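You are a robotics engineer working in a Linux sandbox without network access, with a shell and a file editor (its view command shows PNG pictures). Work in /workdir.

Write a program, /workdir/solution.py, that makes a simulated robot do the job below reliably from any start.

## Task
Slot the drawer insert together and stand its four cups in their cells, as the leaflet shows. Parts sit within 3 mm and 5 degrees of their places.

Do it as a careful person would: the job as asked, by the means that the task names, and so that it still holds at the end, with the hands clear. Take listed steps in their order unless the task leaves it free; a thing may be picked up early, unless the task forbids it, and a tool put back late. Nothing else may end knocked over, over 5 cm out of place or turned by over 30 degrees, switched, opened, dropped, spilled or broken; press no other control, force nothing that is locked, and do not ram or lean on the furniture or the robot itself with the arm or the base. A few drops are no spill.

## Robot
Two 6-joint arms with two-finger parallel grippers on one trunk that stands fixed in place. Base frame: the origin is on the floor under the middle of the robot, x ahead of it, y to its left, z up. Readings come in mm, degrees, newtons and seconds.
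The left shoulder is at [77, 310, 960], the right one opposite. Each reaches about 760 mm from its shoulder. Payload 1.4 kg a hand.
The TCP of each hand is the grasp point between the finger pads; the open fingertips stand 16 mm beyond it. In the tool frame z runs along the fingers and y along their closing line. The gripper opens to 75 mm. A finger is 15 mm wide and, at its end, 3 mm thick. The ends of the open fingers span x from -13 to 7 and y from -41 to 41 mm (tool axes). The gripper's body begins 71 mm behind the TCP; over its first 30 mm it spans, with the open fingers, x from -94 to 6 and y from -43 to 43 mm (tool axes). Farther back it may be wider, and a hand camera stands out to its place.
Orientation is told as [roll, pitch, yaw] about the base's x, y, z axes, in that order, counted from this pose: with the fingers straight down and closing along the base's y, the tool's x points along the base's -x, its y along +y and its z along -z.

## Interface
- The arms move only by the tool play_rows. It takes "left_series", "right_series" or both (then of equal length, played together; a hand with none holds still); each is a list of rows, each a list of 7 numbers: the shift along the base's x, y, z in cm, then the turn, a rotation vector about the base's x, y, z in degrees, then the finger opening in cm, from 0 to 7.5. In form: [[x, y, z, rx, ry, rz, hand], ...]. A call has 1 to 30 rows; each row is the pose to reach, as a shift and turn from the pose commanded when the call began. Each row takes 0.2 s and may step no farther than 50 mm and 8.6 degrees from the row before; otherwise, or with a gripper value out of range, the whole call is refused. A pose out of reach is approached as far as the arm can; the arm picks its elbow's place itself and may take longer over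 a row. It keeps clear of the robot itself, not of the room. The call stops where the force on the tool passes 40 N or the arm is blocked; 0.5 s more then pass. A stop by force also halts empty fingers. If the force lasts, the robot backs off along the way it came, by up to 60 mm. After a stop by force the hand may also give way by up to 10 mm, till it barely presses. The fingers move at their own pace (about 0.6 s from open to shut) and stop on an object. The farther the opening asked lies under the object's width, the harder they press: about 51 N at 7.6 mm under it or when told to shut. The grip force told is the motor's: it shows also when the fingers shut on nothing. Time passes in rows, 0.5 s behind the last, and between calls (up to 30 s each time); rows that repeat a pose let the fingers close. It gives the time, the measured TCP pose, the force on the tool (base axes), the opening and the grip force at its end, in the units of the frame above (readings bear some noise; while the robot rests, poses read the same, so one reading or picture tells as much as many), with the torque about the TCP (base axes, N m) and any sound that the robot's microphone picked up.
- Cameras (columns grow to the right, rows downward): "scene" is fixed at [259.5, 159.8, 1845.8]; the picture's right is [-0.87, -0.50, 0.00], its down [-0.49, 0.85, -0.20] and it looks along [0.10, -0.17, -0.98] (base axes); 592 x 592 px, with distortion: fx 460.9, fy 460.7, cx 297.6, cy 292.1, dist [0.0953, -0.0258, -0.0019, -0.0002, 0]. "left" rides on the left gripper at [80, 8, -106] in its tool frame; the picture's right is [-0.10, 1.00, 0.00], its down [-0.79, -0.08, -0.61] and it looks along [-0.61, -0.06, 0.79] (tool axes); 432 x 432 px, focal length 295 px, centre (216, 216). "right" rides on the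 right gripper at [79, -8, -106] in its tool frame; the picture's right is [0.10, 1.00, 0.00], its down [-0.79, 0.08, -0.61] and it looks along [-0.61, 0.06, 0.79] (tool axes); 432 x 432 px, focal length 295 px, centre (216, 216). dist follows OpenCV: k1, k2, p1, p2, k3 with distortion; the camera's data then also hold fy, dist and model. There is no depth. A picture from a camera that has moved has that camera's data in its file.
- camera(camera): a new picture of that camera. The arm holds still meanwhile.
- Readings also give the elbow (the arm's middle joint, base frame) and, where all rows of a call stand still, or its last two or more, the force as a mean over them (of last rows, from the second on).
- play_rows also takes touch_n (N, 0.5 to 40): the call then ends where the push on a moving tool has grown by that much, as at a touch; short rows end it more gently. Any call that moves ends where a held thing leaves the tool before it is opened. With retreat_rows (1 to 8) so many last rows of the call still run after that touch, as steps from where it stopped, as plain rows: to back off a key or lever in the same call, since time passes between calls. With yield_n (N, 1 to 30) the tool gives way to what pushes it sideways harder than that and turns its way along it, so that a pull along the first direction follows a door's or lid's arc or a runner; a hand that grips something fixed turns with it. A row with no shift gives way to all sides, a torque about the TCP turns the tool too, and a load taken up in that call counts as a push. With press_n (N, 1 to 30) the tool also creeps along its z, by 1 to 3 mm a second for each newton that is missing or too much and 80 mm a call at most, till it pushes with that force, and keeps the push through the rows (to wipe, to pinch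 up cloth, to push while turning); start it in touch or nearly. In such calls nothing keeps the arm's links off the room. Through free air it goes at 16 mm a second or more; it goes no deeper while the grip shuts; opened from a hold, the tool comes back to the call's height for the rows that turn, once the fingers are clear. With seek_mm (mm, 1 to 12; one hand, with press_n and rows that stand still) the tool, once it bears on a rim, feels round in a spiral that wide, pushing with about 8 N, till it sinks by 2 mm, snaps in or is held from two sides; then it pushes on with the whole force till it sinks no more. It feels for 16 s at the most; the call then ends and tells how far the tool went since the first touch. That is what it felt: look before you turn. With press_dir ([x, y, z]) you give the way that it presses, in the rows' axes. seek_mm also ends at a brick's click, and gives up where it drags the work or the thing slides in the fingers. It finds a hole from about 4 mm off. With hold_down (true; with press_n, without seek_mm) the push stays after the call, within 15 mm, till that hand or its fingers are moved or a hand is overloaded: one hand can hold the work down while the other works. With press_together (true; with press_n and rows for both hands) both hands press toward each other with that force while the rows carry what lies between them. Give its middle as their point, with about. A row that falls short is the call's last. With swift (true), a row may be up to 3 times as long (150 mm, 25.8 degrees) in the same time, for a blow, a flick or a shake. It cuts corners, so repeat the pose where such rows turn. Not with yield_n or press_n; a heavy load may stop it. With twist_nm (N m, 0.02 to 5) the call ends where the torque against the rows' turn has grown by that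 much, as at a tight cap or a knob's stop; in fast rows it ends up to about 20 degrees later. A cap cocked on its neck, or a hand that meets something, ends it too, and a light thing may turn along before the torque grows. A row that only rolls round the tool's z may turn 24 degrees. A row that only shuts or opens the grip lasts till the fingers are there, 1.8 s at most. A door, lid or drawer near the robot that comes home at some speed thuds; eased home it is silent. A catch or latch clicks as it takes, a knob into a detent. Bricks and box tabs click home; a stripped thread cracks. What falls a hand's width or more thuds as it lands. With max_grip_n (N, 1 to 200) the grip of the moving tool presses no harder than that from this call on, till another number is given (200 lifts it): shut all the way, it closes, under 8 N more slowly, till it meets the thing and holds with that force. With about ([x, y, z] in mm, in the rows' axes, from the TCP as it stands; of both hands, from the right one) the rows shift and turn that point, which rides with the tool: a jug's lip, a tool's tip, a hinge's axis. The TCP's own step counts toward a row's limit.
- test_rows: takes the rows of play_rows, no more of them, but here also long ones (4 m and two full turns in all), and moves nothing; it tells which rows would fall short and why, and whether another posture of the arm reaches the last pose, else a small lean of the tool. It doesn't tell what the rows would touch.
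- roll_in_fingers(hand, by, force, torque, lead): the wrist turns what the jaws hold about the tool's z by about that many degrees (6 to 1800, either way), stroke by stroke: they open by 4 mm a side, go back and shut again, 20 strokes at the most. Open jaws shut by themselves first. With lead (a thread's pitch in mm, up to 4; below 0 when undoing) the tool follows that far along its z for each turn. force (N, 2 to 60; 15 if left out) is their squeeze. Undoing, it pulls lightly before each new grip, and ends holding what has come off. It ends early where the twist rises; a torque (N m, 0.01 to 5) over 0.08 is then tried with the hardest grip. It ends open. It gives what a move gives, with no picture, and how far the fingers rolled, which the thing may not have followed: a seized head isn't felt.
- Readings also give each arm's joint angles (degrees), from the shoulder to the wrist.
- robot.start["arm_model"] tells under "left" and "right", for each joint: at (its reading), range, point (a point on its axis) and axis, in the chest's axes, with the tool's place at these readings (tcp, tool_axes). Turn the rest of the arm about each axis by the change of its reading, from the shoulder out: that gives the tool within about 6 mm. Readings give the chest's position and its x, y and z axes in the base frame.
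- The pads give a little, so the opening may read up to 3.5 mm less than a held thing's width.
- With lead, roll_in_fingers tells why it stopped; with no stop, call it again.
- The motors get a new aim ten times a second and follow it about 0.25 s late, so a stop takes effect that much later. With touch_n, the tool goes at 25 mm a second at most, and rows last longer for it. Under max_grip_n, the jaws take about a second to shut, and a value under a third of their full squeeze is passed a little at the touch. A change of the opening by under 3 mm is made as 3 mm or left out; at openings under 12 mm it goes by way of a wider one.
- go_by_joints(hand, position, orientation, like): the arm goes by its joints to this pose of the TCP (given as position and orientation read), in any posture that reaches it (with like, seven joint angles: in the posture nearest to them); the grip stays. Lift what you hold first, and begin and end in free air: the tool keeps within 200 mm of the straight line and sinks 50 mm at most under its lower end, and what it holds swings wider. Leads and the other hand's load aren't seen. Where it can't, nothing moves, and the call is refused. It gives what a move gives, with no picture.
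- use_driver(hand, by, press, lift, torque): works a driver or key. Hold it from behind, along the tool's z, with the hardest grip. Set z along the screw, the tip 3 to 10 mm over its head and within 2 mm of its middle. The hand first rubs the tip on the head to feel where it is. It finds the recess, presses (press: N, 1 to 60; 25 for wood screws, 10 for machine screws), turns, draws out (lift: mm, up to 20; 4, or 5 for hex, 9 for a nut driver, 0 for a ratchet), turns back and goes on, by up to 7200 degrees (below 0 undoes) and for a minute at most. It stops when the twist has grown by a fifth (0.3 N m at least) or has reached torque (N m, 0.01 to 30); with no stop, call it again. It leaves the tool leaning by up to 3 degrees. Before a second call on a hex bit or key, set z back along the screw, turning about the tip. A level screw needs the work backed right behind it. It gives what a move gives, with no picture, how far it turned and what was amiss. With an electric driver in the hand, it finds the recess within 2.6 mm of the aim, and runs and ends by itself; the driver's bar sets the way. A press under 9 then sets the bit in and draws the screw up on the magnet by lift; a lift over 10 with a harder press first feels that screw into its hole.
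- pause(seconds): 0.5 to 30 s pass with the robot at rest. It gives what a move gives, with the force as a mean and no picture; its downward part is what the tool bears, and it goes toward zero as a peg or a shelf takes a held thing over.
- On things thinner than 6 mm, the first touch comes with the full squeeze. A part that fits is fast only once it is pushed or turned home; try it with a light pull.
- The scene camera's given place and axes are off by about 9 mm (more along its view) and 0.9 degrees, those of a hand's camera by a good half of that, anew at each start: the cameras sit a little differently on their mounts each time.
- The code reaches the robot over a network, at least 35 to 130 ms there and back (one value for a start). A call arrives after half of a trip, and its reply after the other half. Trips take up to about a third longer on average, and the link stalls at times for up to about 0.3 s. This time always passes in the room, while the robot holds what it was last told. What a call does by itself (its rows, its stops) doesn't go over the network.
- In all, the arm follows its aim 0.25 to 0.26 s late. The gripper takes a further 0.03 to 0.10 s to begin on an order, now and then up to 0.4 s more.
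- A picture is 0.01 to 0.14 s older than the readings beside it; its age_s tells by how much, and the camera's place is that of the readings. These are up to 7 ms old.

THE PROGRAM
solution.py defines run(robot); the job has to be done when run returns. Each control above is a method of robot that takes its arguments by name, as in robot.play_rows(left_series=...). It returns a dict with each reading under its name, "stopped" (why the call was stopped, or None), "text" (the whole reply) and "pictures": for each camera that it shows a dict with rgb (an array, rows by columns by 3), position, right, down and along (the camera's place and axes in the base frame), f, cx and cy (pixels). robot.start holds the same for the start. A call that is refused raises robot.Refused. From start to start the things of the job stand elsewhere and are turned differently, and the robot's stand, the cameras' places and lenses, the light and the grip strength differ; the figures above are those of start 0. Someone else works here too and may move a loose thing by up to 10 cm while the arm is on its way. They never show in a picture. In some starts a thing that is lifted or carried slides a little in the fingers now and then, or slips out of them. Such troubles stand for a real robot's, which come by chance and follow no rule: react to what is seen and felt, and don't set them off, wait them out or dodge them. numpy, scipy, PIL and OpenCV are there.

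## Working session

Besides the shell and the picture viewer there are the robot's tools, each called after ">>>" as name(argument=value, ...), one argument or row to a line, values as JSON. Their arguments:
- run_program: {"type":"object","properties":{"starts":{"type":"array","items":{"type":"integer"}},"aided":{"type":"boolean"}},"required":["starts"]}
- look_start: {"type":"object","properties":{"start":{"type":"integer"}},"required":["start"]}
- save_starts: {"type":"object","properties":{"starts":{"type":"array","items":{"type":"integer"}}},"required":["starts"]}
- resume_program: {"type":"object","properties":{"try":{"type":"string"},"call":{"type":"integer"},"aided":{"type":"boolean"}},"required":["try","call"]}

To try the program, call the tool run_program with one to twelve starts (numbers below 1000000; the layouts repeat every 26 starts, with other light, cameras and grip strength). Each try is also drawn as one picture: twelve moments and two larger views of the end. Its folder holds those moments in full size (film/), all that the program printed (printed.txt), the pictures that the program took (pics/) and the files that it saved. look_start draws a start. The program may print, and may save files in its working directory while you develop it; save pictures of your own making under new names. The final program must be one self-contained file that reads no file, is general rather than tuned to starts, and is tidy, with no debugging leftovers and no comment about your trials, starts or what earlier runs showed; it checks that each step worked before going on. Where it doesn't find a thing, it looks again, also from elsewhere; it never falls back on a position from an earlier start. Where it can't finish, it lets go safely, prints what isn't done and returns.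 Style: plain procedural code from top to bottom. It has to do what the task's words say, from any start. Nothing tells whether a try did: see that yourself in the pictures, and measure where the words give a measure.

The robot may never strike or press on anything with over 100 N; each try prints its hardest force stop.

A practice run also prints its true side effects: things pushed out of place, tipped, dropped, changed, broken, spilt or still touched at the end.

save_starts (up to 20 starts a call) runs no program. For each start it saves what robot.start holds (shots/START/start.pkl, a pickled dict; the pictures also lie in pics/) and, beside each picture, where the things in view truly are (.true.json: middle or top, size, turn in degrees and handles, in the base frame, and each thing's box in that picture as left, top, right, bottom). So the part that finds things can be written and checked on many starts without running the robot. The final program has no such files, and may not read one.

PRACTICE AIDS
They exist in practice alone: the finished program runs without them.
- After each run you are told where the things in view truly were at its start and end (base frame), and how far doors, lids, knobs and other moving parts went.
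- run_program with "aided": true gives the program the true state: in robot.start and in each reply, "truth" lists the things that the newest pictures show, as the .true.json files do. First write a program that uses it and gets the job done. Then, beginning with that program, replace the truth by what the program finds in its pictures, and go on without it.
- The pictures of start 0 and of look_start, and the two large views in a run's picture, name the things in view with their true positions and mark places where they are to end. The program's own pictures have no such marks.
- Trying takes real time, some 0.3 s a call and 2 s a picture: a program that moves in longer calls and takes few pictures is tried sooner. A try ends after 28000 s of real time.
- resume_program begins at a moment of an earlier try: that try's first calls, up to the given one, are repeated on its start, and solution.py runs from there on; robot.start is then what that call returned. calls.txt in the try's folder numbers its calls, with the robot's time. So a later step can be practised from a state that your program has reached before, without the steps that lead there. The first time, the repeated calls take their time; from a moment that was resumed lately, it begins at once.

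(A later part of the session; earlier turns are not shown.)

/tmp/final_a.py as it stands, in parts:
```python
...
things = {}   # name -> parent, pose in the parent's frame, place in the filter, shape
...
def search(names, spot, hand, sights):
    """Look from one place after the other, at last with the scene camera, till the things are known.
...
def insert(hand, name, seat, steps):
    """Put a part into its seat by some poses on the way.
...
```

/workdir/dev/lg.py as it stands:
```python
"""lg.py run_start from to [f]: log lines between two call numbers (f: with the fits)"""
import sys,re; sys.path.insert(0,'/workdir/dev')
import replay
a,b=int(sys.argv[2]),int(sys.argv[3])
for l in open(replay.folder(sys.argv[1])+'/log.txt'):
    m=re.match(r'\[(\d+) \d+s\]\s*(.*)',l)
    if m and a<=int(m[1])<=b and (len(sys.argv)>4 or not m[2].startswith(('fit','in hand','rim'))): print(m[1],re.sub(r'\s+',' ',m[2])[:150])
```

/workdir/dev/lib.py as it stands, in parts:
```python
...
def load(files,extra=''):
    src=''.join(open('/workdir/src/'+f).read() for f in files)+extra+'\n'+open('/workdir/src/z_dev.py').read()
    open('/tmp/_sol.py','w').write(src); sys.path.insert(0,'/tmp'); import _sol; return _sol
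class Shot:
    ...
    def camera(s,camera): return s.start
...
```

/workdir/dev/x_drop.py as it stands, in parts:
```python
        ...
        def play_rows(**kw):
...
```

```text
truly, at the start (base frame, mm): insert frame middle [507.0, -39.0, 768.0], turned -85.0 degrees; short divider middle [525.0, 229.0, 765.0], turned 0.0 degrees; short divider middle [525.0, 161.0, 765.0], turned 0.0 degrees; long divider middle [525.0, 263.0, 765.0], turned 0.0 degrees; long divider middle [525.0, 195.0, 765.0], turned 0.0 degrees; long divider middle [525.0, 127.0, 765.0], turned 0.0 degrees; walnut rest bar middle [525.0, -210.0, 757.0], turned 0.0 degrees; teal insert cup middle [371.0, -436.0, 773.0], turned -35.0 degrees; white insert cup middle [420.0, -332.0, 773.0], turned -72.0 degrees; white insert cup middle [533.0, -375.0, 773.0], turned -155.0 degrees; teal insert cup middle [780.0, -234.0, 773.0], turned -22.0 degrees; brown mailer left inner wall middle [490.0, -448.0, 741.0], turned to 0.0 degrees (shut 90.0, open 0.0); brown mailer left wall top middle [490.0, -483.0, 741.0], turned to 0.0 degrees (shut 90.0, open 0.0); brown mailer left front ear middle [397.0, -528.0, 741.0], turned to -0.0 degrees (shut 90.0, open 0.0); brown mailer left outer wall middle [490.0, -519.0, 741.0], turned to 0.0 degrees (shut 90.0, open 0.0)
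truly, at the end (base frame, mm): insert frame middle [432.0, -42.0, 768.0], turned -89.0 degrees; short divider middle [447.0, -42.0, 771.0], turned -89.0 degrees; short divider middle [510.0, -41.0, 771.0], turned -89.0 degrees; long divider middle [525.0, 263.0, 765.0], turned 0.0 degrees; long divider middle [506.0, 94.0, 765.0], turned 0.0 degrees; long divider middle [433.0, -103.0, 771.0], turned 1.0 degrees; walnut rest bar middle [525.0, -210.0, 757.0], turned 0.0 degrees; teal insert cup middle [371.0, -436.0, 773.0], turned -35.0 degrees; white insert cup middle [420.0, -332.0, 773.0], turned -72.0 degrees; white insert cup middle [533.0, -375.0, 773.0], turned -155.0 degrees; teal insert cup middle [780.0, -234.0, 773.0], turned -22.0 degrees; brown mailer left front ear middle [397.0, -528.0, 741.0], turned to -0.0 degrees (shut 90.0, open 0.0); brown mailer left inner wall middle [490.0, -448.0, 741.0], turned to 0.0 degrees (shut 90.0, open 0.0); brown mailer left wall top middle [490.0, -483.0, 741.0], turned to 0.0 degrees (shut 90.0, open 0.0); brown mailer left outer wall middle [490.0, -519.0, 741.0], turned to 0.0 degrees (shut 90.0, open 0.0); brown mailer front wall middle [396.0, -650.0, 741.0], turned to 0.0 degrees (shut 90.0, open 0.0)
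truly, parts that move: brown mailer left inner wall turns from 90 (shut) to 0 (open) degrees: 0 at the start, 0 to 0 on the way, 0 at the end; brown mailer left wall top turns from 90 (shut) to 0 (open) degrees: 0 at the start, 0 to 0 on the way, 0 at the end; brown mailer left front ear turns from 90 (shut) to 0 (open) degrees: -0 at the start, -0 to -0 on the way, -0 at the end; brown mailer left outer wall turns from 90 (shut) to 0 (open) degrees: 0 at the start, 0 to 0 on the way, 0 at the end; brown mailer left back ear turns from 90 (shut) to 0 (open) degrees: 0 at the start, 0 to 0 on the way, 0 at the end; brown mailer front wall turns from 90 (shut) to 0 (open) degrees: 0 at the start, 0 to 0 on the way, 0 at the end
Traceback (most recent call last):
  File "solution.py", line 1880, in run
    try: _run(Recorder(robot))
         ~~~~^^^^^^^^^^^^^^^^^
  File "solution.py", line 1789, in run
    assemble()
    ~~~~~~~~^^
  File "solution.py", line 1780, in assemble
    if not persist(step, argument):
           ~~~~~~~^^^^^^^^^^^^^^^^
  File "solution.py", line 1744, in persist
    find_dropped(hand)
    ~~~~~~~~~~~~^^^^^^
  File "solution.py", line 1845, in find_dropped
    raise SystemError
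SystemError

start 1011: the program ran to its end; ended at 519 s after 347 calls; force stops 0; side effects: none; picture: runs/024_start1011/film.png
truly, at the start (base frame, mm): insert frame middle [540.0, 11.0, 768.0], turned -86.0 degrees; short divider middle [525.0, 279.0, 765.0], turned 0.0 degrees; short divider middle [525.0, 211.0, 765.0], turned 0.0 degrees; long divider middle [525.0, 313.0, 765.0], turned 0.0 degrees; long divider middle [525.0, 245.0, 765.0], turned 0.0 degrees; long divider middle [525.0, 177.0, 765.0], turned 0.0 degrees; walnut rest bar middle [525.0, -160.0, 757.0], turned 0.0 degrees; teal insert cup middle [366.0, -267.0, 773.0], turned 143.0 degrees; white insert cup middle [577.0, -251.0, 773.0], turned -19.0 degrees; white insert cup middle [703.0, -309.0, 773.0], turned -166.0 degrees; teal insert cup middle [474.0, -246.0, 773.0], turned 110.0 degrees; brown mailer left front ear middle [397.0, -478.0, 741.0], turned to -0.0 degrees (shut 90.0, open 0.0); brown mailer front wall middle [396.0, -600.0, 741.0], turned to 0.0 degrees (shut 90.0, open 0.0); brown mailer left outer wall middle [490.0, -469.0, 741.0], turned to 0.0 degrees (shut 90.0, open 0.0); brown mailer left wall top middle [490.0, -433.0, 741.0], turned to 0.0 degrees (shut 90.0, open 0.0); brown mailer left inner wall middle [490.0, -398.0, 741.0], turned to 0.0 degrees (shut 90.0, open 0.0)
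truly, at the end (base frame, mm): insert frame middle [438.0, 12.0, 768.0], turned -89.0 degrees; short divider middle [453.0, 13.0, 771.0], turned -89.0 degrees; short divider middle [516.0, 14.0, 771.0], turned -89.0 degrees; long divider middle [437.0, 73.0, 771.0], turned 1.0 degrees; long divider middle [438.0, 13.0, 771.0], turned 1.0 degrees; long divider middle [439.0, -48.0, 771.0], turned 1.0 degrees; walnut rest bar middle [368.0, 12.0, 789.0], turned 91.0 degrees; teal insert cup middle [524.0, -216.0, 765.0], turned -125.0 degrees; white insert cup middle [578.0, -251.0, 773.0], turned -19.0 degrees; white insert cup middle [703.0, -309.0, 773.0], turned -166.0 degrees; teal insert cup middle [463.0, -263.0, 773.0], turned 114.0 degrees; brown mailer left front ear middle [397.0, -478.0, 741.0], turned to -0.0 degrees (shut 90.0, open 0.0); brown mailer front wall middle [396.0, -600.0, 741.0], turned to 0.0 degrees (shut 90.0, open 0.0); brown mailer left wall top middle [490.0, -433.0, 741.0], turned to 0.0 degrees (shut 90.0, open 0.0); brown mailer left outer wall middle [490.0, -469.0, 741.0], turned to 0.0 degrees (shut 90.0, open 0.0); brown mailer left inner wall middle [490.0, -398.0, 741.0], turned to 0.0 degrees (shut 90.0, open 0.0)
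truly, parts that move: brown mailer left front ear turns from 90 (shut) to 0 (open) degrees: -0 at the start, -0 to -0 on the way, -0 at the end; brown mailer front wall turns from 90 (shut) to 0 (open) degrees: 0 at the start, 0 to 0 on the way, 0 at the end; brown mailer left outer wall turns from 90 (shut) to 0 (open) degrees: 0 at the start, 0 to 0 on the way, 0 at the end; brown mailer left wall top turns from 90 (shut) to 0 (open) degrees: 0 at the start, 0 to 0 on the way, 0 at the end; brown mailer left inner wall turns from 90 (shut) to 0 (open) degrees: 0 at the start, 0 to 0 on the way, 0 at the end; brown mailer left back ear turns from 90 (shut) to 0 (open) degrees: 0 at the start, 0 to 0 on the way, 0 at the end
Traceback (most recent call last):
  File "solution.py", line 1880, in run
    try: _run(Recorder(robot))
         ~~~~^^^^^^^^^^^^^^^^^
  File "solution.py", line 1789, in run
    assemble()
    ~~~~~~~~^^
  File "solution.py", line 1780, in assemble
    if not persist(step, argument):
           ~~~~~~~^^^^^^^^^^^^^^^^
  File "solution.py", line 1744, in persist
    find_dropped(hand)
    ~~~~~~~~~~~~^^^^^^
  File "solution.py", line 1845, in find_dropped
    raise SystemError
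SystemError

start 1012: the program ran to its end; ended at 545 s after 362 calls; force stops 0; side effects: none; picture: runs/024_start1012/film.png
truly, at the start (base frame, mm): insert frame middle [519.0, 104.0, 768.0], turned -92.0 degrees; short divider middle [525.0, 379.0, 765.0], turned 0.0 degrees; short divider middle [525.0, 311.0, 765.0], turned 0.0 degrees; long divider middle [525.0, 413.0, 765.0], turned 0.0 degrees; long divider middle [525.0, 345.0, 765.0], turned 0.0 degrees; long divider middle [525.0, 277.0, 765.0], turned 0.0 degrees; walnut rest bar middle [525.0, -60.0, 757.0], turned 0.0 degrees; teal insert cup middle [593.0, -161.0, 773.0], turned 17.0 degrees; white insert cup middle [412.0, -131.0, 773.0], turned -79.0 degrees; white insert cup middle [503.0, -137.0, 773.0], turned 97.0 degrees; teal insert cup middle [387.0, -234.0, 773.0], turned -31.0 degrees; brown mailer left front ear middle [397.0, -378.0, 741.0], turned to -0.0 degrees (shut 90.0, open 0.0); brown mailer front wall middle [396.0, -500.0, 741.0], turned to 0.0 degrees (shut 90.0, open 0.0); brown mailer right front ear middle [397.0, -623.0, 741.0], turned to -0.0 degrees (shut 90.0, open 0.0); brown mailer middle [490.0, -500.0, 741.0], turned -90.0 degrees; brown mailer left outer wall middle [490.0, -369.0, 741.0], turned to 0.0 degrees (shut 90.0, open 0.0)
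truly, at the end (base frame, mm): insert frame middle [438.0, 111.0, 768.0], turned -89.0 degrees; short divider middle [454.0, 111.0, 771.0], turned -89.0 degrees; short divider middle [517.0, 112.0, 771.0], turned -89.0 degrees; long divider middle [438.0, 171.0, 771.0], turned 1.0 degrees; long divider middle [439.0, 111.0, 771.0], turned 1.0 degrees; long divider middle [440.0, 50.0, 771.0], turned 1.0 degrees; walnut rest bar middle [369.0, 110.0, 789.0], turned 91.0 degrees; teal insert cup middle [593.0, -161.0, 773.0], turned 17.0 degrees; white insert cup middle [412.0, -131.0, 773.0], turned -79.0 degrees; white insert cup middle [503.0, -137.0, 773.0], turned 97.0 degrees; teal insert cup middle [394.0, -229.0, 773.0], turned -30.0 degrees; brown mailer front wall middle [396.0, -500.0, 741.0], turned to 0.0 degrees (shut 90.0, open 0.0); brown mailer left front ear middle [397.0, -378.0, 741.0], turned to -0.0 degrees (shut 90.0, open 0.0); brown mailer right front ear middle [397.0, -623.0, 741.0], turned to -0.0 degrees (shut 90.0, open 0.0); brown mailer middle [490.0, -500.0, 741.0], turned -90.0 degrees; brown mailer left outer wall middle [490.0, -369.0, 741.0], turned to 0.0 degrees (shut 90.0, open 0.0)
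truly, parts that move: brown mailer left front ear turns from 90 (shut) to 0 (open) degrees: -0 at the start, -0 to -0 on the way, -0 at the end; brown mailer front wall turns from 90 (shut) to 0 (open) degrees: 0 at the start, 0 to 0 on the way, 0 at the end; brown mailer right front ear turns from 90 (shut) to 0 (open) degrees: -0 at the start, -0 to -0 on the way, -0 at the end; brown mailer left outer wall turns from 90 (shut) to 0 (open) degrees: 0 at the start, 0 to 0 on the way, 0 at the end; brown mailer left inner wall turns from 90 (shut) to 0 (open) degrees: 0 at the start, 0 to 0 on the way, 0 at the end; brown mailer left wall top turns from 90 (shut) to 0 (open) degrees: 0 at the start, 0 to 0 on the way, 0 at the end; brown mailer left back ear turns from 90 (shut) to 0 (open) degrees: 0 at the start, 0 to 0 on the way, 0 at the end
Traceback (most recent call last):
  File "solution.py", line 1880, in run
    try: _run(Recorder(robot))
         ~~~~^^^^^^^^^^^^^^^^^
  File "solution.py", line 1789, in run
    assemble()
    ~~~~~~~~^^
  File "solution.py", line 1780, in assemble
    if not persist(step, argument):
           ~~~~~~~^^^^^^^^^^^^^^^^
  File "solution.py", line 1744, in persist
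    find_dropped(hand)
    ~~~~~~~~~~~~^^^^^^
  File "solution.py", line 1845, in find_dropped
    raise SystemError
SystemError
```

```bash
cd /workdir && cp /tmp/final_a.py solution.py && cp /tmp/final_a.py dev/final_a.py && cp -r src dev/src_a && python3 - <<'EOF'
import pickle,glob,cv2,numpy as np,re,sys
sys.path.insert(0,'dev'); import tr
ims=[]
for d in sorted(glob.glob('runs/024_*')):
    V=pickle.load(open(d+'/views.pkl','rb')); name,last=V[0][:2]
    L=open(d+'/log.txt').read(); s,c=pickle.load(open(d+'/calls.pkl','rb'))
    i=int(re.search(r'\[(\d+) .*TRUTH dropped',L)[1]); T=tr.things(c[i-1][2])
    key={'s':'short','l':'long','b':'walnut','t':'teal','w':'white'}[name[0]]
    t=min((t for t in T if t['name'].startswith(key)),key=lambda t:np.linalg.norm(t['centre'][:2]-last[:2,3])-30*(t['tilt']>5))
    print(d[-4:],name,re.search(r'PROVOKED.* (\S+)\n',L)[1],last[:3,3].round(),round(np.degrees(np.arctan2(last[1,0],last[0,0]))),'->',t['centre'],t['yaw'],t['tilt'],t['foot_top_z'])
    im=V[1][2]['picture']['rgb'][:330,:,::-1].copy(); cv2.putText(im,d[-4:],(5,20),0,.7,(0,255,255),2); ims.append(im)
cv2.imwrite('/tmp/m.png',np.vstack([np.hstack(ims[k:k+4]) for k in (0,4,8)]))
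EOF
```

```text
Traceback (most recent call last):
  File "<stdin>", line 10, in <module>
TypeError: 'NoneType' object is not subscriptable
```

View /tmp/m.png

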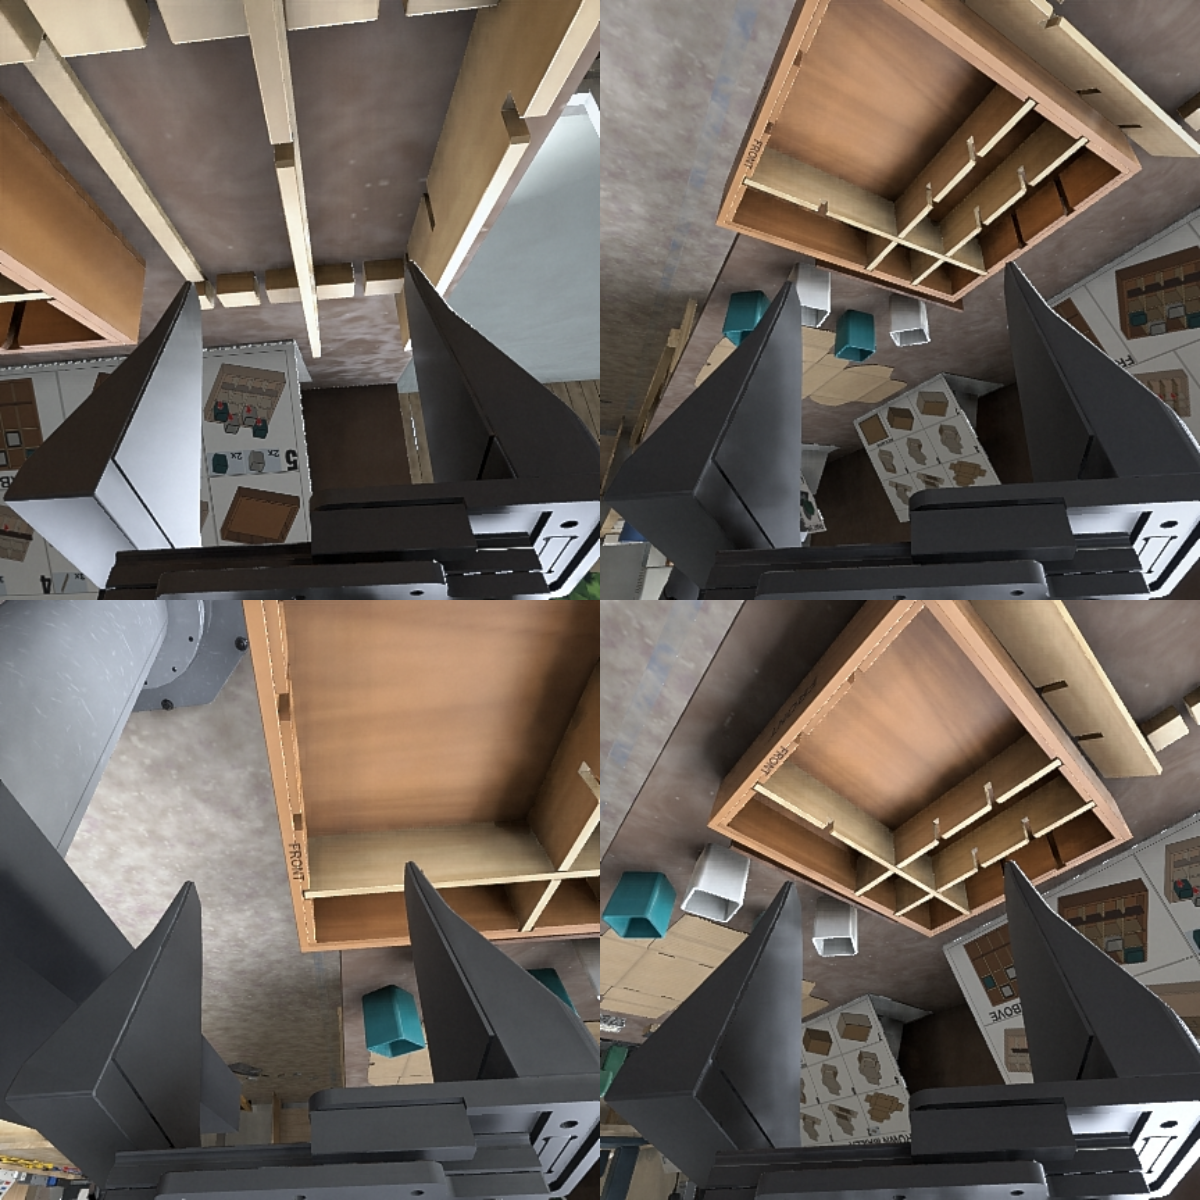

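```bash
cd /workdir && grep -h -E "PROVOKED|STOPPED|MISHAP" runs/024_start100[12]/log.txt | cut -c1-200; cat > dev/falls.py <<'EOF'
import pickle,glob,cv2,numpy as np,re,sys
sys.path.insert(0,'/workdir/dev'); import tr
def load(d):
    V=pickle.load(open(d+'/views.pkl','rb')); name,last=V[0][:2]
    L=open(d+'/log.txt').read(); s,c=pickle.load(open(d+'/calls.pkl','rb'))
    i=int(re.search(r'\[(\d+) .*TRUTH dropped',L)[1]); T=tr.things(c[i-1][2])
    key={'s':'short','l':'long','b':'walnut','t':'teal','w':'white'}[name[0]]
    t=min((t for t in T if t['name'].startswith(key)),key=lambda t:np.linalg.norm(t['centre'][:2]-last[:2,3])-130*(t['tilt']>2))
    m=re.search(r'PROVOKED.* (\S+)\n',L)
    return V,name,last,t,m and m[1]
if __name__=='__main__':
  ims=[]
  for d in sorted(glob.glob('/workdir/runs/024_*')):
    V,name,last,t,share=load(d)
    print(d[-4:],name,share,last[:3,3].round(),round(np.degrees(np.arctan2(last[1,0],last[0,0]))),'->',t['centre'],t['yaw'],t['tilt'],t['foot_top_z'])
    im=V[1][2]['picture']['rgb'][:330,:,::-1].copy(); cv2.putText(im,d[-4:],(5,20),0,.7,(0,255,255),2); ims.append(im)
  cv2.imwrite('/tmp/m.png',np.vstack([np.hstack(ims[k:k+4]) for k in (0,4,8)]))
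EOF
python3 dev/falls.py
```

```text
[41 79s] STOPPED stopped in row 15 (left hand): the held thing left the tool; the commanded pose is now the measured one []
[41 79s] MISHAP the short 1 slipped out of the left hand
[61 115s] STOPPED stopped in row 1 (left hand): the held thing left the tool; the commanded pose is now the measured one []
[61 115s] MISHAP the short 1 slipped out of the left hand
1001 short 1 None [523.  37. 839.] -79 -> [475.0, 213.0, 756.0] -2.0 90 [740.0, 771.0]
1002 short 1 None [500.  21. 790.] -89 -> [523.0, 22.0, 775.0] -102.0 90 [746.0, 804.0]
1003 bar 0.83 [383.  -0. 837.] 83 -> [393.0, -25.0, 799.0] 66.0 90 [796.0, 802.0]
1004 short 2 0.50 [497. 122. 840.] -54 -> [499.0, 168.0, 797.0] -49.0 88 [788.0, 807.0]
1005 short 1 0.64 [525. -52. 862.] -69 -> [523.0, -34.0, 799.0] -45.0 90 [796.0, 802.0]
1006 long 1 0.13 [526.  87. 845.] 1 -> [522.0, 117.0, 759.0] -2.0 90 [756.0, 762.0]
1007 short 2 0.35 [506. 224. 841.] -36 -> [501.0, 231.0, 797.0] -34.0 87 [789.0, 805.0]
1008 white cup 2 0.84 [557.  67. 842.] 0 -> [644.0, 14.0, 765.0] 5.0 89 [739.0, 792.0]
1009 white cup 1 0.55 [ 545. -168.  846.] 1 -> [554.0, -349.0, 765.0] -100.0 89 [738.0, 792.0]
1010 long 2 0.49 [488.  39. 844.] 1 -> [506.0, 94.0, 765.0] 0.0 0 [740.0, 790.0]
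1011 teal cup 1 0.44 [509. -76. 838.] -16 -> [524.0, -216.0, 765.0] -125.0 89 [738.0, 792.0]
1012 teal cup 1 0.07 [ 429. -202.  836.] -27 -> [394.0, -229.0, 773.0] -30.0 0 [740.0, 806.0]
```

```bash
cd /workdir && python3 dev/lg.py 24_1001 34 43; python3 dev/lg.py 24_1002 50 63; python3 - <<'EOF'
import pickle,numpy as np
for d,i,h in (('024_start1001',41,'left'),('024_start1002',61,'left')):
    s,c=pickle.load(open(f'/workdir/runs/{d}/calls.pkl','rb'))
    for k in range(i-5,i+1):
        n,kw,r=c[k]
        rows=kw.get(h+'_series')
        print(d[-4:],k+1,n,r['time_s'],r[h+'_position'],r[h+'_finger_gap'],r[h+'_gripper_force'],(r['stopped'] or '')[:40],len(rows or []),rows and rows[-1][6],[l[:70] for l in r['text'].split('\n') if 'sound' in l.lower() or 'thud' in l.lower()])
EOF
```

```text
38 grip short 1 [ 0.02 -0.2 0.17 0.02 0.02 0.04] gap 5.10 54.30
41 STOPPED stopped in row 15 (left hand): the held thing left the tool; the commanded pose is now the measured one []
41 MISHAP the short 1 slipped out of the left hand
41 ===== fit_board short 1
43 LAST short 1 [523.23 37.16 839.24] -78.69
53 MISSED ['short 1'] -> ['short 1']
54 hover [-0.25 4.28 17.51 1.02 -1.04 0.46] False
58 MISSED ['short 1'] -> ['short 1']
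59 hover [ 1.67 7.13 17.49 2.17 -1.56 -0.07] False
61 STOPPED stopped in row 1 (left hand): the held thing left the tool; the commanded pose is now the measured one []
61 MISHAP the short 1 slipped out of the left hand
61 ===== fit_board short 1
63 LAST short 1 [500.37 20.86 790.15] -89.30
1001 37 play_rows 67.3 [491.2, 203.6, 789.3] 22.2 0.1  9 2.2 []
1001 38 play_rows 69.6 [491.2, 203.2, 789.2] 5.1 54.3  8 0.0 []
1001 39 play_rows 72.6 [489.9, 207.5, 896.6] 5.1 54.1  12 0.0 []
1001 40 play_rows 76.8 [521.6, 55.7, 889.1] 0.0 39.4 stopped in row 15 (left hand): the held  20 0.0 []
1001 41 pause 78.8 [521.6, 55.8, 889.0] 0.0 39.8  0 None []
1001 42 play_rows 81.4 [513.8, 62.3, 978.6] 0.0 39.6  10 0.0 []
1002 57 play_rows 109.2 [529.1, 47.5, 842.7] 4.1 54.1  7 0.0 []Traceback (most recent call last):
  File "<stdin>", line 7, in <module>
KeyError: 'time_s'
```

View /tmp/m.png

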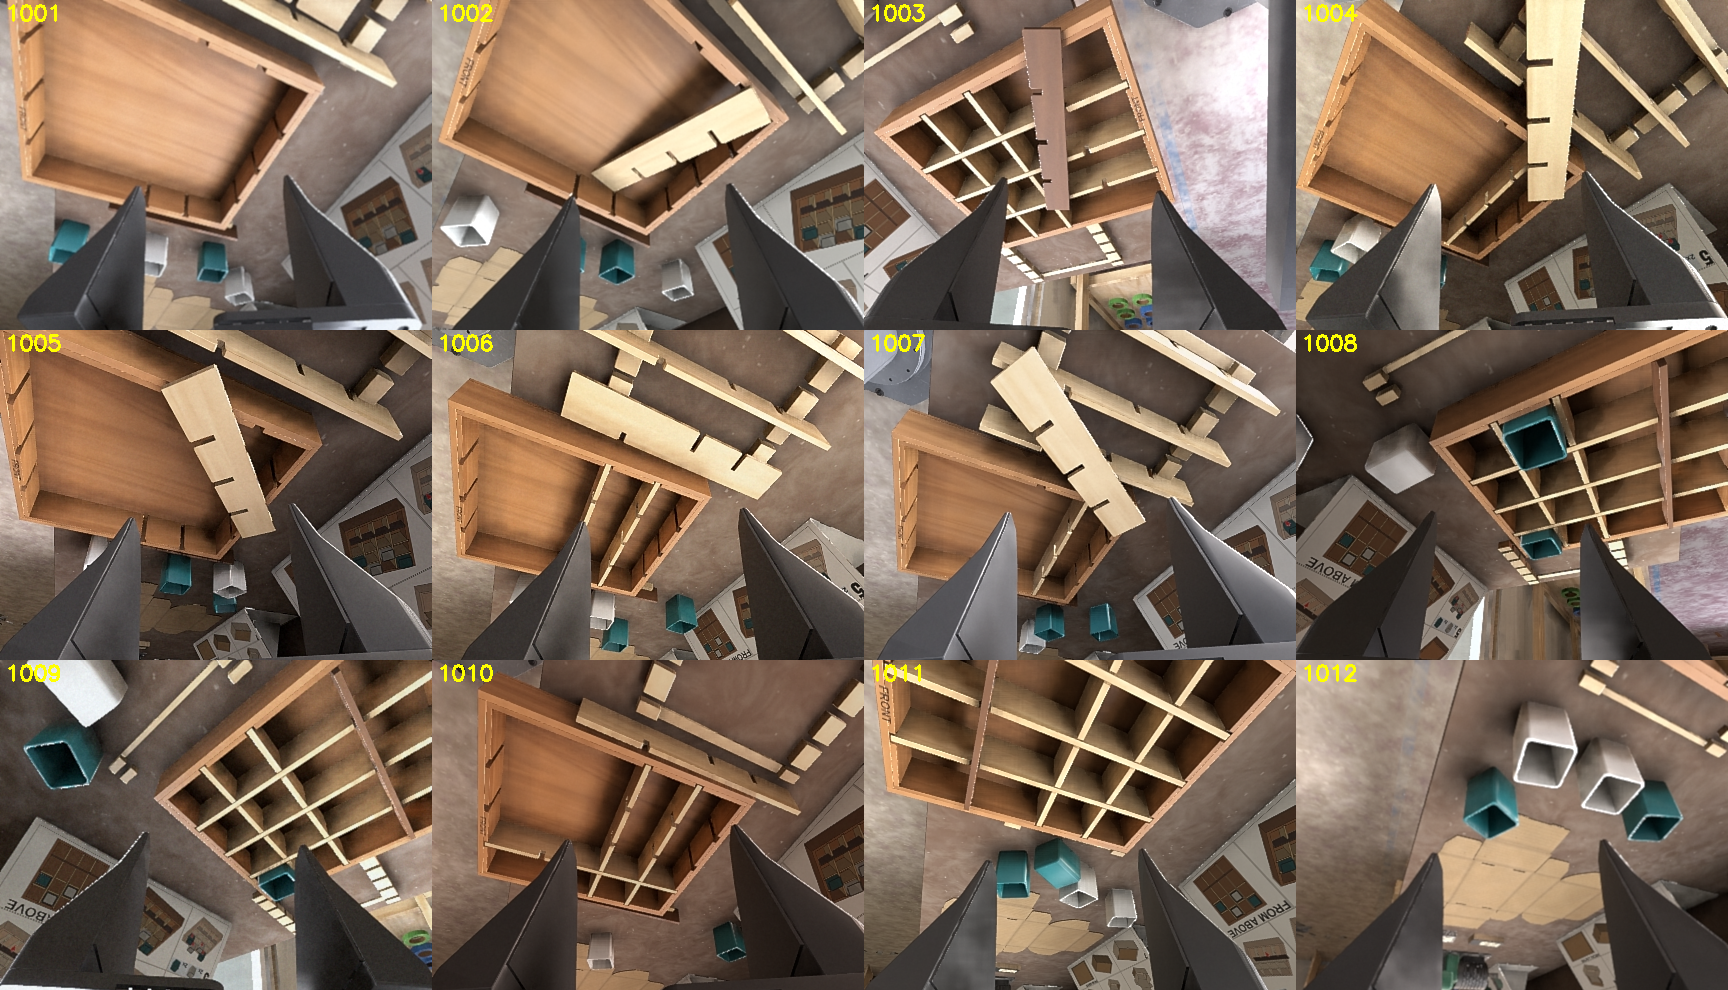

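```bash
cd /workdir && python3 dev/lg.py 24_1002 36 62 f; python3 - <<'EOF'
import pickle,numpy as np,sys,glob,os,cv2
sys.path.insert(0,'/workdir/dev'); import tr
for d,a,b,h in (('024_start1002',36,62,'left'),):
    s,c=pickle.load(open(f'/workdir/runs/{d}/calls.pkl','rb'))
    files=dict(zip([i for i,x in enumerate(c,1) if x[2]['pictures']],[f for f in sorted(glob.glob(f'/workdir/runs/{d}/pics/*.png'),key=lambda f:int(os.path.basename(f).split('_')[0])) if '/000_' not in f]))
    ims=[]
    for k in range(a,b):
        n,kw,r=c[k]
        T=tr.things(r) or []
        t=[(t['centre'],t['yaw'],t['tilt'],t['foot_top_z']) for t in T if t['name'].startswith('short') and t['centre'][1]<260]
        print(k+1,n[:4],kw.get('camera',''),r.get('time_s'),r.get(h+'_position'),r.get(h+'_finger_gap'),r.get(h+'_gripper_force'),t if n=='camera' else '')
        if n=='camera' and k>42 and kw['camera']=='right': im=cv2.imread(files[k+1]); cv2.putText(im,str(k+1),(5,20),0,.7,(0,255,255),2); ims.append(im)
    cv2.imwrite('/tmp/m.png',np.hstack(ims[-4:]))
EOF
```

```text
39 grip short 1 [-0.3 0.76 0.19 -0.1 -0.08 -0.15] gap 5.30 53.90
41 view right 35 60 341.00
43 fit right u2.6 frame:77/132 short1:10/39
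43 fit right u3.4 frame:77/132 short1:32/55
43 fit right u1.9 frame:73/105 short1:17/51
43 fit right u3.9 frame:77/132 short1:20/46
43 fit right u1.4 frame:72/92 short1:14/60
43 fit right u2.0 frame:74/123 short1:10/41
43 MISSED ['short 1'] -> []
44 fit left u2.9 frame:70/80 short1:3/13
44 fit left u2.9 frame:73/83
48 fit right u3.0 frame:69/97 short1:20/52
48 fit right u1.5 frame:69/97 short1:18/49
48 fit right u1.3 frame:57/81 short1:30/61
48 fit right u1.3 frame:90/113 short1:10/31
48 fit right u1.2 frame:71/90 short1:8/52
48 fit right u1.3 frame:91/113 short1:14/46
48 MISSED ['short 1'] -> []
49 fit left u1.8 frame:83/92 short1:1/10
49 fit left u1.7 frame:83/92
49 in hand [-2.2 0.36 13.68 0.29 16.91 0.31]
49 hover [-0.95 1.14 10.71 0.76 11.36 -0.14] True
53 fit right u2.9 frame:68/98 short1:17/47
53 fit right u1.4 frame:82/111 short1:13/32
53 fit right u1.2 frame:56/84 short1:24/56
53 fit right u2.4 frame:87/118 short1:16/41
53 fit right u2.5 frame:56/84 short1:24/56
53 fit right u1.3 frame:88/111 short1:13/42
53 MISSED ['short 1'] -> ['short 1']
53 fit right u0.7 frame:64/91
54 fit left u1.0 frame:82/92 short1:0/10
54 fit left u1.0 frame:81/91
54 in hand [-2.18 0.36 13.59 0.29 16.92 0.31]
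54 hover [-0.25 4.28 17.51 1.02 -1.04 0.46] False
58 fit right u1.8 frame:65/96 short1:19/46
58 fit right u1.1 frame:82/111 short1:13/33
58 fit right u0.9 frame:57/83 short1:23/57
58 fit right u2.7 frame:86/110 short1:10/34
58 fit right u2.8 frame:81/101 short1:8/50
58 fit right u0.8 frame:88/112 short1:11/42
58 MISSED ['short 1'] -> ['short 1']
58 fit right u0.4 frame:63/91
59 fit left u1.4 frame:79/90 short1:2/10
59 fit left u1.0 frame:78/90
59 in hand [-2.17 0.36 13.59 0.29 16.93 0.31]
59 hover [ 1.67 7.13 17.49 2.17 -1.56 -0.07] False
61 STOPPED stopped in row 1 (left hand): the held thing left the tool; the commanded pose is now the measured one []
61 MISHAP the short 1 slipped out of the left hand
61 ===== fit_board short 1
37 play  67.8 [489.2, 208.8, 823.0] 22.3 0.1 
38 play  70.2 [489.4, 210.5, 780.7] 22.3 0.0 
39 play  72.6 [489.4, 211.2, 780.3] 5.3 53.9 
40 play  75.7 [489.4, 211.1, 888.9] 4.6 54.1 
41 play  80.3 [523.2, 45.5, 881.9] 4.6 54.0 
42 play  84.8 [523.1, 44.4, 881.8] 4.6 54.2 
43 came right None None None None [([522.0, 19.0, 837.0], -89.0, 5, [802.0, 871.0])]
44 came left None None None None [([522.0, 18.0, 837.0], -89.0, 5, [802.0, 871.0])]
45 play  89.3 [518.2, 48.1, 844.5] 4.6 54.2 
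46 play  91.2 [519.4, 49.1, 844.1] 4.6 53.8 
47 play  93.0 [526.1, 49.1, 843.8] 4.4 53.6 
48 came right None None None None [([519.0, 22.0, 796.0], -92.0, 13, [745.0, 847.0])]
49 came left None None None None [([520.0, 22.0, 796.0], -92.0, 13, [745.0, 847.0])]
50 play  97.5 [526.5, 51.0, 845.3] 4.4 54.1 
51 play  99.4 [526.4, 49.6, 843.7] 4.4 54.4 
52 play  101.2 [526.7, 49.6, 843.4] 4.4 53.7 
53 came right None None None None [([522.0, 22.0, 796.0], -91.0, 14, [745.0, 847.0])]
54 came left None None None None [([522.0, 22.0, 796.0], -91.0, 14, [745.0, 847.0])]
55 play  105.2 [529.7, 48.4, 843.2] 4.1 54.1 
56 play  107.2 [529.3, 47.9, 842.8] 4.1 53.8 
57 play  109.2 [529.1, 47.5, 842.7] 4.1 54.1 
58 came right None None None None [([524.0, 20.0, 796.0], -91.0, 16, [745.0, 846.0])]
59 came left None None None None [([524.0, 20.0, 796.0], -91.0, 16, [745.0, 846.0])]
60 play  112.7 [509.3, 53.1, 808.7] 0.0 39.6 
61 paus  114.8 [509.3, 53.1, 808.7] 0.0 39.5 
62 play  117.4 [503.7, 55.0, 881.1] 0.0 39.8 
```

View /tmp/m.png

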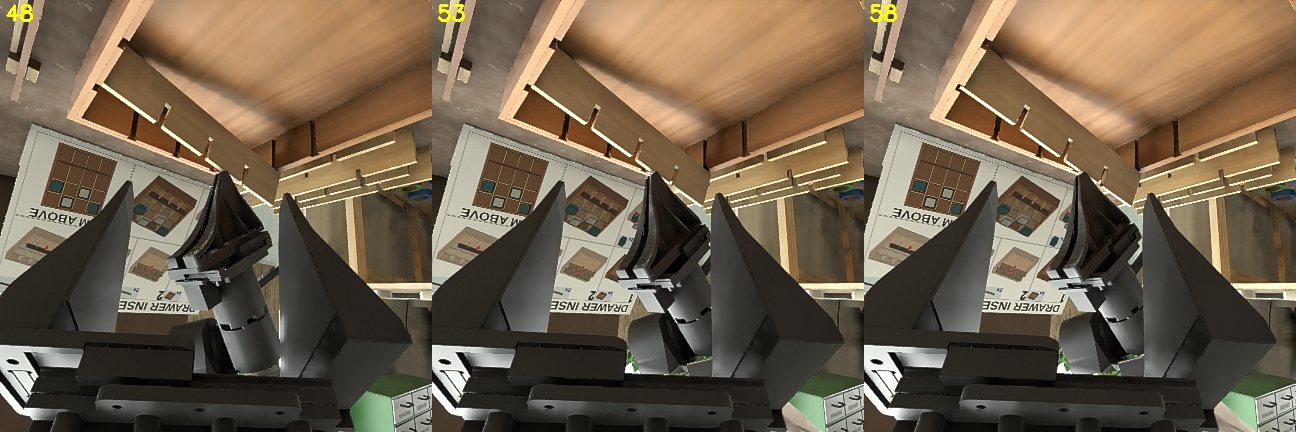

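```bash
cd /workdir && cat > solution.py <<'EOF'
def run(robot):
    s = robot.start
    print(s["time_s"], s["left_position"], s["left_finger_gap"], s["left_gripper_force"], s["stopped"])
    r = robot.camera(camera="scene")
    t = r.get("truth")
    t = t["things"] if isinstance(t, dict) else t
    print([(k["centre"], k["yaw"], k["tilt"], k["foot_top_z"]) for k in t if "short" in k["name"]])
EOF
```

```text
(no output)
```

>>> resume_program(
  try="024_start1002",
  call=40,
  aided=true,
)

```text
start 1002: the program ran to its end; ended at 76 s after 1 calls; force stops 0; side effects: insert cross1 is still touched; picture: runs/025_start1002/film.png
truly, at the start (base frame, mm): insert frame middle [542.0, 14.0, 768.0], turned -88.0 degrees; short divider middle [525.0, 279.0, 765.0], turned 0.0 degrees; short divider middle [525.0, 211.0, 765.0], turned 0.0 degrees; long divider middle [525.0, 313.0, 765.0], turned 0.0 degrees; long divider middle [525.0, 245.0, 765.0], turned 0.0 degrees; long divider middle [525.0, 177.0, 765.0], turned 0.0 degrees; walnut rest bar middle [525.0, -160.0, 757.0], turned 0.0 degrees; teal insert cup middle [622.0, -235.0, 773.0], turned 170.0 degrees; white insert cup middle [367.0, -270.0, 773.0], turned 43.0 degrees; white insert cup middle [766.0, -219.0, 773.0], turned 159.0 degrees; teal insert cup middle [532.0, -265.0, 773.0], turned -32.0 degrees; brown mailer left front ear middle [397.0, -478.0, 741.0], turned to -0.0 degrees (shut 90.0, open 0.0); brown mailer front wall middle [396.0, -600.0, 741.0], turned to 0.0 degrees (shut 90.0, open 0.0); brown mailer left outer wall middle [490.0, -469.0, 741.0], turned to 0.0 degrees (shut 90.0, open 0.0); brown mailer left wall top middle [490.0, -433.0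, 741.0], turned to 0.0 degrees (shut 90.0, open 0.0); brown mailer left inner wall middle [490.0, -398.0, 741.0], turned to 0.0 degrees (shut 90.0, open 0.0)
truly, at the end (base frame, mm): insert frame middle [444.0, 14.0, 768.0], turned -89.0 degrees; short divider middle [525.0, 279.0, 765.0], turned 0.0 degrees; short divider middle [521.0, 211.0, 844.0], turned 0.0 degrees; long divider middle [525.0, 313.0, 765.0], turned 0.0 degrees; long divider middle [525.0, 245.0, 765.0], turned 0.0 degrees; long divider middle [525.0, 177.0, 765.0], turned 0.0 degrees; walnut rest bar middle [525.0, -160.0, 757.0], turned 0.0 degrees; teal insert cup middle [622.0, -235.0, 773.0], turned 170.0 degrees; white insert cup middle [367.0, -270.0, 773.0], turned 43.0 degrees; white insert cup middle [766.0, -219.0, 773.0], turned 159.0 degrees; teal insert cup middle [532.0, -265.0, 773.0], turned -32.0 degrees; brown mailer left front ear middle [397.0, -478.0, 741.0], turned to -0.0 degrees (shut 90.0, open 0.0); brown mailer front wall middle [396.0, -600.0, 741.0], turned to 0.0 degrees (shut 90.0, open 0.0); brown mailer left wall top middle [490.0, -433.0, 741.0], turned to 0.0 degrees (shut 90.0, open 0.0); brown mailer left outer wall middle [490.0, -469.0, 741.0], turned to 0.0 degrees (shut 90.0, open 0.0); brown mailer left inner wall middle [490.0, -398.0, 741.0], turned to 0.0 degrees (shut 90.0, open 0.0)
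truly, parts that move: brown mailer left front ear turns from 90 (shut) to 0 (open) degrees: -0 at the start, -0 to -0 on the way, -0 at the end; brown mailer front wall turns from 90 (shut) to 0 (open) degrees: 0 at the start, 0 to 0 on the way, 0 at the end; brown mailer left outer wall turns from 90 (shut) to 0 (open) degrees: 0 at the start, 0 to 0 on the way, 0 at the end; brown mailer left wall top turns from 90 (shut) to 0 (open) degrees: 0 at the start, 0 to 0 on the way, 0 at the end; brown mailer left inner wall turns from 90 (shut) to 0 (open) degrees: 0 at the start, 0 to 0 on the way, 0 at the end; brown mailer left back ear turns from 90 (shut) to 0 (open) degrees: 0 at the start, 0 to 0 on the way, 0 at the end
75.7 [489.5, 211.0, 889.1] 4.6 53.9 None
[([525.0, 279.0, 765.0], 0.0, 0, [740.0, 790.0]), ([521.0, 211.0, 844.0], 0.0, 4, [811.0, 876.0])]
```

>>> resume_program(
  try="024_start1001",
  call=40,
  aided=true,
)

```text
start 1001: the program ran to its end; ended at 77 s after 1 calls; force stops 0; side effects: none; picture: runs/026_start1001/film.png
truly, at the start (base frame, mm): insert frame middle [564.0, 3.0, 768.0], turned -89.0 degrees; short divider middle [525.0, 279.0, 765.0], turned 0.0 degrees; short divider middle [525.0, 211.0, 765.0], turned 0.0 degrees; long divider middle [525.0, 313.0, 765.0], turned 0.0 degrees; long divider middle [525.0, 245.0, 765.0], turned 0.0 degrees; long divider middle [525.0, 177.0, 765.0], turned 0.0 degrees; walnut rest bar middle [525.0, -160.0, 757.0], turned 0.0 degrees; teal insert cup middle [625.0, -246.0, 773.0], turned 96.0 degrees; white insert cup middle [505.0, -262.0, 773.0], turned 91.0 degrees; white insert cup middle [722.0, -318.0, 773.0], turned 51.0 degrees; teal insert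 cup middle [358.0, -278.0, 773.0], turned -93.0 degrees; brown mailer left inner wall middle [490.0, -398.0, 741.0], turned to 0.0 degrees (shut 90.0, open 0.0); brown mailer left wall top middle [490.0, -433.0, 741.0], turned to 0.0 degrees (shut 90.0, open 0.0); brown mailer left front ear middle [397.0, -478.0, 741.0], turned to -0.0 degrees (shut 90.0, open 0.0); brown mailer left outer wall middle [490.0, -469.0, 741.0], turned to 0.0 degrees (shut 90.0, open 0.0); brown mailer left back ear middle [583.0, -478.0, 741.0], turned to 0.0 degrees (shut 90.0, open 0.0)
truly, at the end (base frame, mm): insert frame middle [444.0, 13.0, 768.0], turned -90.0 degrees; short divider middle [525.0, 279.0, 765.0], turned 0.0 degrees; short divider middle [475.0, 213.0, 756.0], turned -2.0 degrees; long divider middle [525.0, 313.0, 765.0], turned 0.0 degrees; long divider middle [525.0, 245.0, 765.0], turned 0.0 degrees; long divider middle [525.0, 175.0, 765.0], turned 0.0 degrees; walnut rest bar middle [525.0, -160.0, 757.0], turned 0.0 degrees; teal insert cup middle [625.0, -246.0, 773.0], turned 96.0 degrees; white insert cup middle [505.0, -262.0, 773.0], turned 91.0 degrees; white insert cup middle [722.0, -318.0, 773.0], turned 51.0 degrees; teal insert cup middle [358.0, -278.0, 773.0], turned -93.0 degrees; brown mailer left front ear middle [397.0, -478.0, 741.0], turned to -0.0 degrees (shut 90.0, open 0.0); brown mailer front wall middle [396.0, -600.0, 741.0], turned to 0.0 degrees (shut 90.0, open 0.0); brown mailer left outer wall middle [490.0, -469.0, 741.0], turned to 0.0 degrees (shut 90.0, open 0.0); brown mailer left wall top middle [490.0, -433.0, 741.0], turned to 0.0 degrees (shut 90.0, open 0.0); brown mailer left inner wall middle [490.0, -398.0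, 741.0], turned to 0.0 degrees (shut 90.0, open 0.0)
truly, parts that move: brown mailer left inner wall turns from 90 (shut) to 0 (open) degrees: 0 at the start, 0 to 0 on the way, 0 at the end; brown mailer left wall top turns from 90 (shut) to 0 (open) degrees: 0 at the start, 0 to 0 on the way, 0 at the end; brown mailer left front ear turns from 90 (shut) to 0 (open) degrees: -0 at the start, -0 to -0 on the way, -0 at the end; brown mailer left outer wall turns from 90 (shut) to 0 (open) degrees: 0 at the start, 0 to 0 on the way, 0 at the end; brown mailer left back ear turns from 90 (shut) to 0 (open) degrees: 0 at the start, 0 to 0 on the way, 0 at the end; brown mailer front wall turns from 90 (shut) to 0 (open) degrees: 0 at the start, 0 to 0 on the way, 0 at the end
76.8 [521.9, 55.8, 889.1] 0.0 39.5 stopped in row 15 (left hand): the held thing left the tool; the commanded pose is now the measured one
[([525.0, 279.0, 765.0], 0.0, 0, [740.0, 790.0]), ([475.0, 213.0, 756.0], -2.0, 90, [740.0, 771.0])]
```

```bash
cd /workdir && cp dev/final_a.py solution.py; python3 - <<'EOF'
import pickle
s,c=pickle.load(open('/workdir/runs/024_start1001/calls.pkl','rb'))
n,kw,r=c[39]
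for row in kw['left_series']: print([round(v,1) for v in row],end=' ')
print(); print([l for l in r['text'].split('\n') if not l.startswith(('right','chest'))])
EOF
```

```text
[-0.5, -0.6, -2.1, -0.2, 3.3, -1.8, 0.0] [-0.4, -1.0, -2.1, 0.2, 3.7, -4.1, 0.0] [-0.1, -1.6, -2.1, 0.9, 4.3, -7.9, 0.0] [0.2, -2.5, -2.2, 1.7, 5.0, -12.9, 0.0] [0.5, -3.5, -2.2, 2.6, 5.8, -19.2, 0.0] [0.9, -4.7, -2.2, 3.6, 6.4, -26.3, 0.0] [1.3, -6.1, -2.3, 4.4, 6.7, -34.2, 0.0] [1.7, -7.6, -2.3, 5.2, 6.7, -42.5, 0.0] [1.8, -8.4, -2.4, 5.5, 6.6, -46.6, 0.0] [2.0, -9.1, -2.4, 5.8, 6.4, -50.8, 0.0] [2.2, -10.7, -2.5, 6.2, 5.6, -59.0, 0.0] [2.4, -12.2, -2.7, 6.4, 4.5, -66.6, 0.0] [2.5, -13.6, -2.8, 6.5, 3.2, -73.5, 0.0] [2.5, -14.9, -2.9, 6.4, 1.8, -79.4, 0.0] [2.5, -15.9, -3.0, 6.3, 0.5, -84.1, 0.0] [2.5, -16.7, -3.0, 6.2, -0.6, -87.6, 0.0] [2.4, -17.2, -3.1, 6.1, -1.3, -89.7, 0.0] [2.4, -17.3, -3.1, 6.1, -1.6, -90.4, 0.0] [2.4, -17.3, -3.1, 6.1, -1.6, -90.4, 0.0] [2.4, -17.3, -3.1, 6.1, -1.6, -90.4, 0.0] 
['time_s: 76.8', 'left_position: [521.6, 55.7, 889.1]', 'left_orientation: [1.9, -29.8, -78.6]', 'left_ft_force: [1.7, -1.0, 0.7]', 'left_moment: [0.04, 0.02, -0.05]', 'left_finger_gap: 0.0', 'left_gripper_force: 39.4', 'left_joint angles: [24.3, 47.3, 0.0, 59.7, 52.9, 67.4, -49.8]', 'left_elbow: [255.1, 211.9, 1139.3]', "left joints allow a turn about the tool's z of: [60.0, -170.0]", 'stopped in row 15 (left hand): the held thing left the tool; the commanded pose is now the measured one']
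```

```bash
cd /workdir && cat > solution.py <<'EOF'
def run(robot):
    s = robot.start
    for k in range(5):
        print(s["time_s"], s["left_position"], s["left_finger_gap"], s["left_gripper_force"], s["left_ft_force"], s["stopped"])
        r = robot.camera(camera="scene")
        t = r.get("truth")
        t = t["things"] if isinstance(t, dict) else t
        print([(k["centre"], k["yaw"], k["tilt"], k["foot_top_z"]) for k in t if "short" in k["name"]][1:])
        robot.camera(camera="left")
        s = robot.play_rows(left_series=[[0, -0.5 * i, -0.4 * i, 0, 0, -2 * i, 0] for i in (1, 2, 3)])
EOF
```

```text
(no output)
```

>>> resume_program(
  try="024_start1001",
  call=39,
  aided=true,
)

```text
start 1001: the program ran to its end; ended at 79 s after 15 calls; force stops 0; side effects: insert cross1 is still touched; insert cross1 does not stay where it was left; picture: runs/027_start1001/film.png
truly, at the start (base frame, mm): insert frame middle [564.0, 3.0, 768.0], turned -89.0 degrees; short divider middle [525.0, 279.0, 765.0], turned 0.0 degrees; short divider middle [525.0, 211.0, 765.0], turned 0.0 degrees; long divider middle [525.0, 313.0, 765.0], turned 0.0 degrees; long divider middle [525.0, 245.0, 765.0], turned 0.0 degrees; long divider middle [525.0, 177.0, 765.0], turned 0.0 degrees; walnut rest bar middle [525.0, -160.0, 757.0], turned 0.0 degrees; teal insert cup middle [625.0, -246.0, 773.0], turned 96.0 degrees; white insert cup middle [505.0, -262.0, 773.0], turned 91.0 degrees; white insert cup middle [722.0, -318.0, 773.0], turned 51.0 degrees; teal insert cup middle [358.0, -278.0, 773.0], turned -93.0 degrees; brown mailer left inner wall middle [490.0, -398.0, 741.0], turned to 0.0 degrees (shut 90.0, open 0.0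); brown mailer left wall top middle [490.0, -433.0, 741.0], turned to 0.0 degrees (shut 90.0, open 0.0); brown mailer left front ear middle [397.0, -478.0, 741.0], turned to -0.0 degrees (shut 90.0, open 0.0); brown mailer left outer wall middle [490.0, -469.0, 741.0], turned to 0.0 degrees (shut 90.0, open 0.0); brown mailer left back ear middle [583.0, -478.0, 741.0], turned to 0.0 degrees (shut 90.0, open 0.0)
truly, at the end (base frame, mm): insert frame middle [444.0, 13.0, 768.0], turned -90.0 degrees; short divider middle [525.0, 279.0, 765.0], turned 0.0 degrees; short divider middle [510.0, 198.0, 823.0], turned -9.0 degrees; long divider middle [525.0, 313.0, 765.0], turned 0.0 degrees; long divider middle [525.0, 245.0, 765.0], turned 0.0 degrees; long divider middle [525.0, 175.0, 765.0], turned 0.0 degrees; walnut rest bar middle [525.0, -160.0, 757.0], turned 0.0 degrees; teal insert cup middle [625.0, -246.0, 773.0], turned 96.0 degrees; white insert cup middle [505.0, -262.0, 773.0], turned 91.0 degrees; white insert cup middle [722.0, -318.0, 773.0], turned 51.0 degrees; teal insert cup middle [358.0, -278.0, 773.0], turned -93.0 degrees; brown mailer left front ear middle [397.0, -478.0, 741.0], turned to -0.0 degrees (shut 90.0, open 0.0); brown mailer front wall middle [396.0, -600.0, 741.0], turned to 0.0 degrees (shut 90.0, open 0.0); brown mailer left wall top middle [490.0, -433.0, 741.0], turned to 0.0 degrees (shut 90.0, open 0.0); brown mailer left outer wall middle [490.0, -469.0, 741.0], turned to 0.0 degrees (shut 90.0, open 0.0); brown mailer left inner wall middle [490.0, -398.0, 741.0], turned to 0.0 degrees (shut 90.0, open 0.0)
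truly, parts that move: brown mailer left inner wall turns from 90 (shut) to 0 (open) degrees: 0 at the start, 0 to 0 on the way, 0 at the end; brown mailer left wall top turns from 90 (shut) to 0 (open) degrees: 0 at the start, 0 to 0 on the way, 0 at the end; brown mailer left front ear turns from 90 (shut) to 0 (open) degrees: -0 at the start, -0 to -0 on the way, -0 at the end; brown mailer left outer wall turns from 90 (shut) to 0 (open) degrees: 0 at the start, 0 to 0 on the way, 0 at the end; brown mailer left back ear turns from 90 (shut) to 0 (open) degrees: 0 at the start, 0 to 0 on the way, 0 at the end; brown mailer front wall turns from 90 (shut) to 0 (open) degrees: 0 at the start, 0 to 0 on the way, 0 at the end
72.6 [489.9, 207.5, 896.5] 5.1 54.3 [0.4, -0.5, -4.5] None
[([510.0, 212.0, 839.0], 1.0, 32, [753.0, 926.0])]
73.9 [490.2, 199.0, 896.8] 5.1 54.2 [-0.7, 0.9, -0.8] None
[([512.0, 205.0, 840.0], -3.0, 32, [755.0, 926.0])]
75.1 [494.1, 188.0, 898.1] 5.1 54.2 [-2.1, 1.5, 2.8] None
[([517.0, 194.0, 843.0], -8.0, 31, [759.0, 926.0])]
76.4 [496.6, 188.0, 892.1] 5.1 54.0 [-5.0, 3.7, 5.2] None
[([520.0, 196.0, 838.0], -9.0, 31, [754.0, 921.0])]
77.7 [496.0, 186.8, 889.3] 5.5 54.2 [-12.2, 8.9, 10.6] None
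[([520.0, 197.0, 837.0], -9.0, 31, [754.0, 920.0])]
```

```bash
cd /workdir && cp dev/final_a.py solution.py; ls runs/027*/pics | head -30 | tr '\n' ' '
```

```text
051_scene.json 051_scene.png 052_left.json 052_left.png 054_scene.json 054_scene.png 055_left.json 055_left.png 057_scene.json 057_scene.png 058_left.json 058_left.png 060_scene.json 060_scene.png 061_left.json 061_left.png 063_scene.json 063_scene.png 064_left.json 064_left.png 
```

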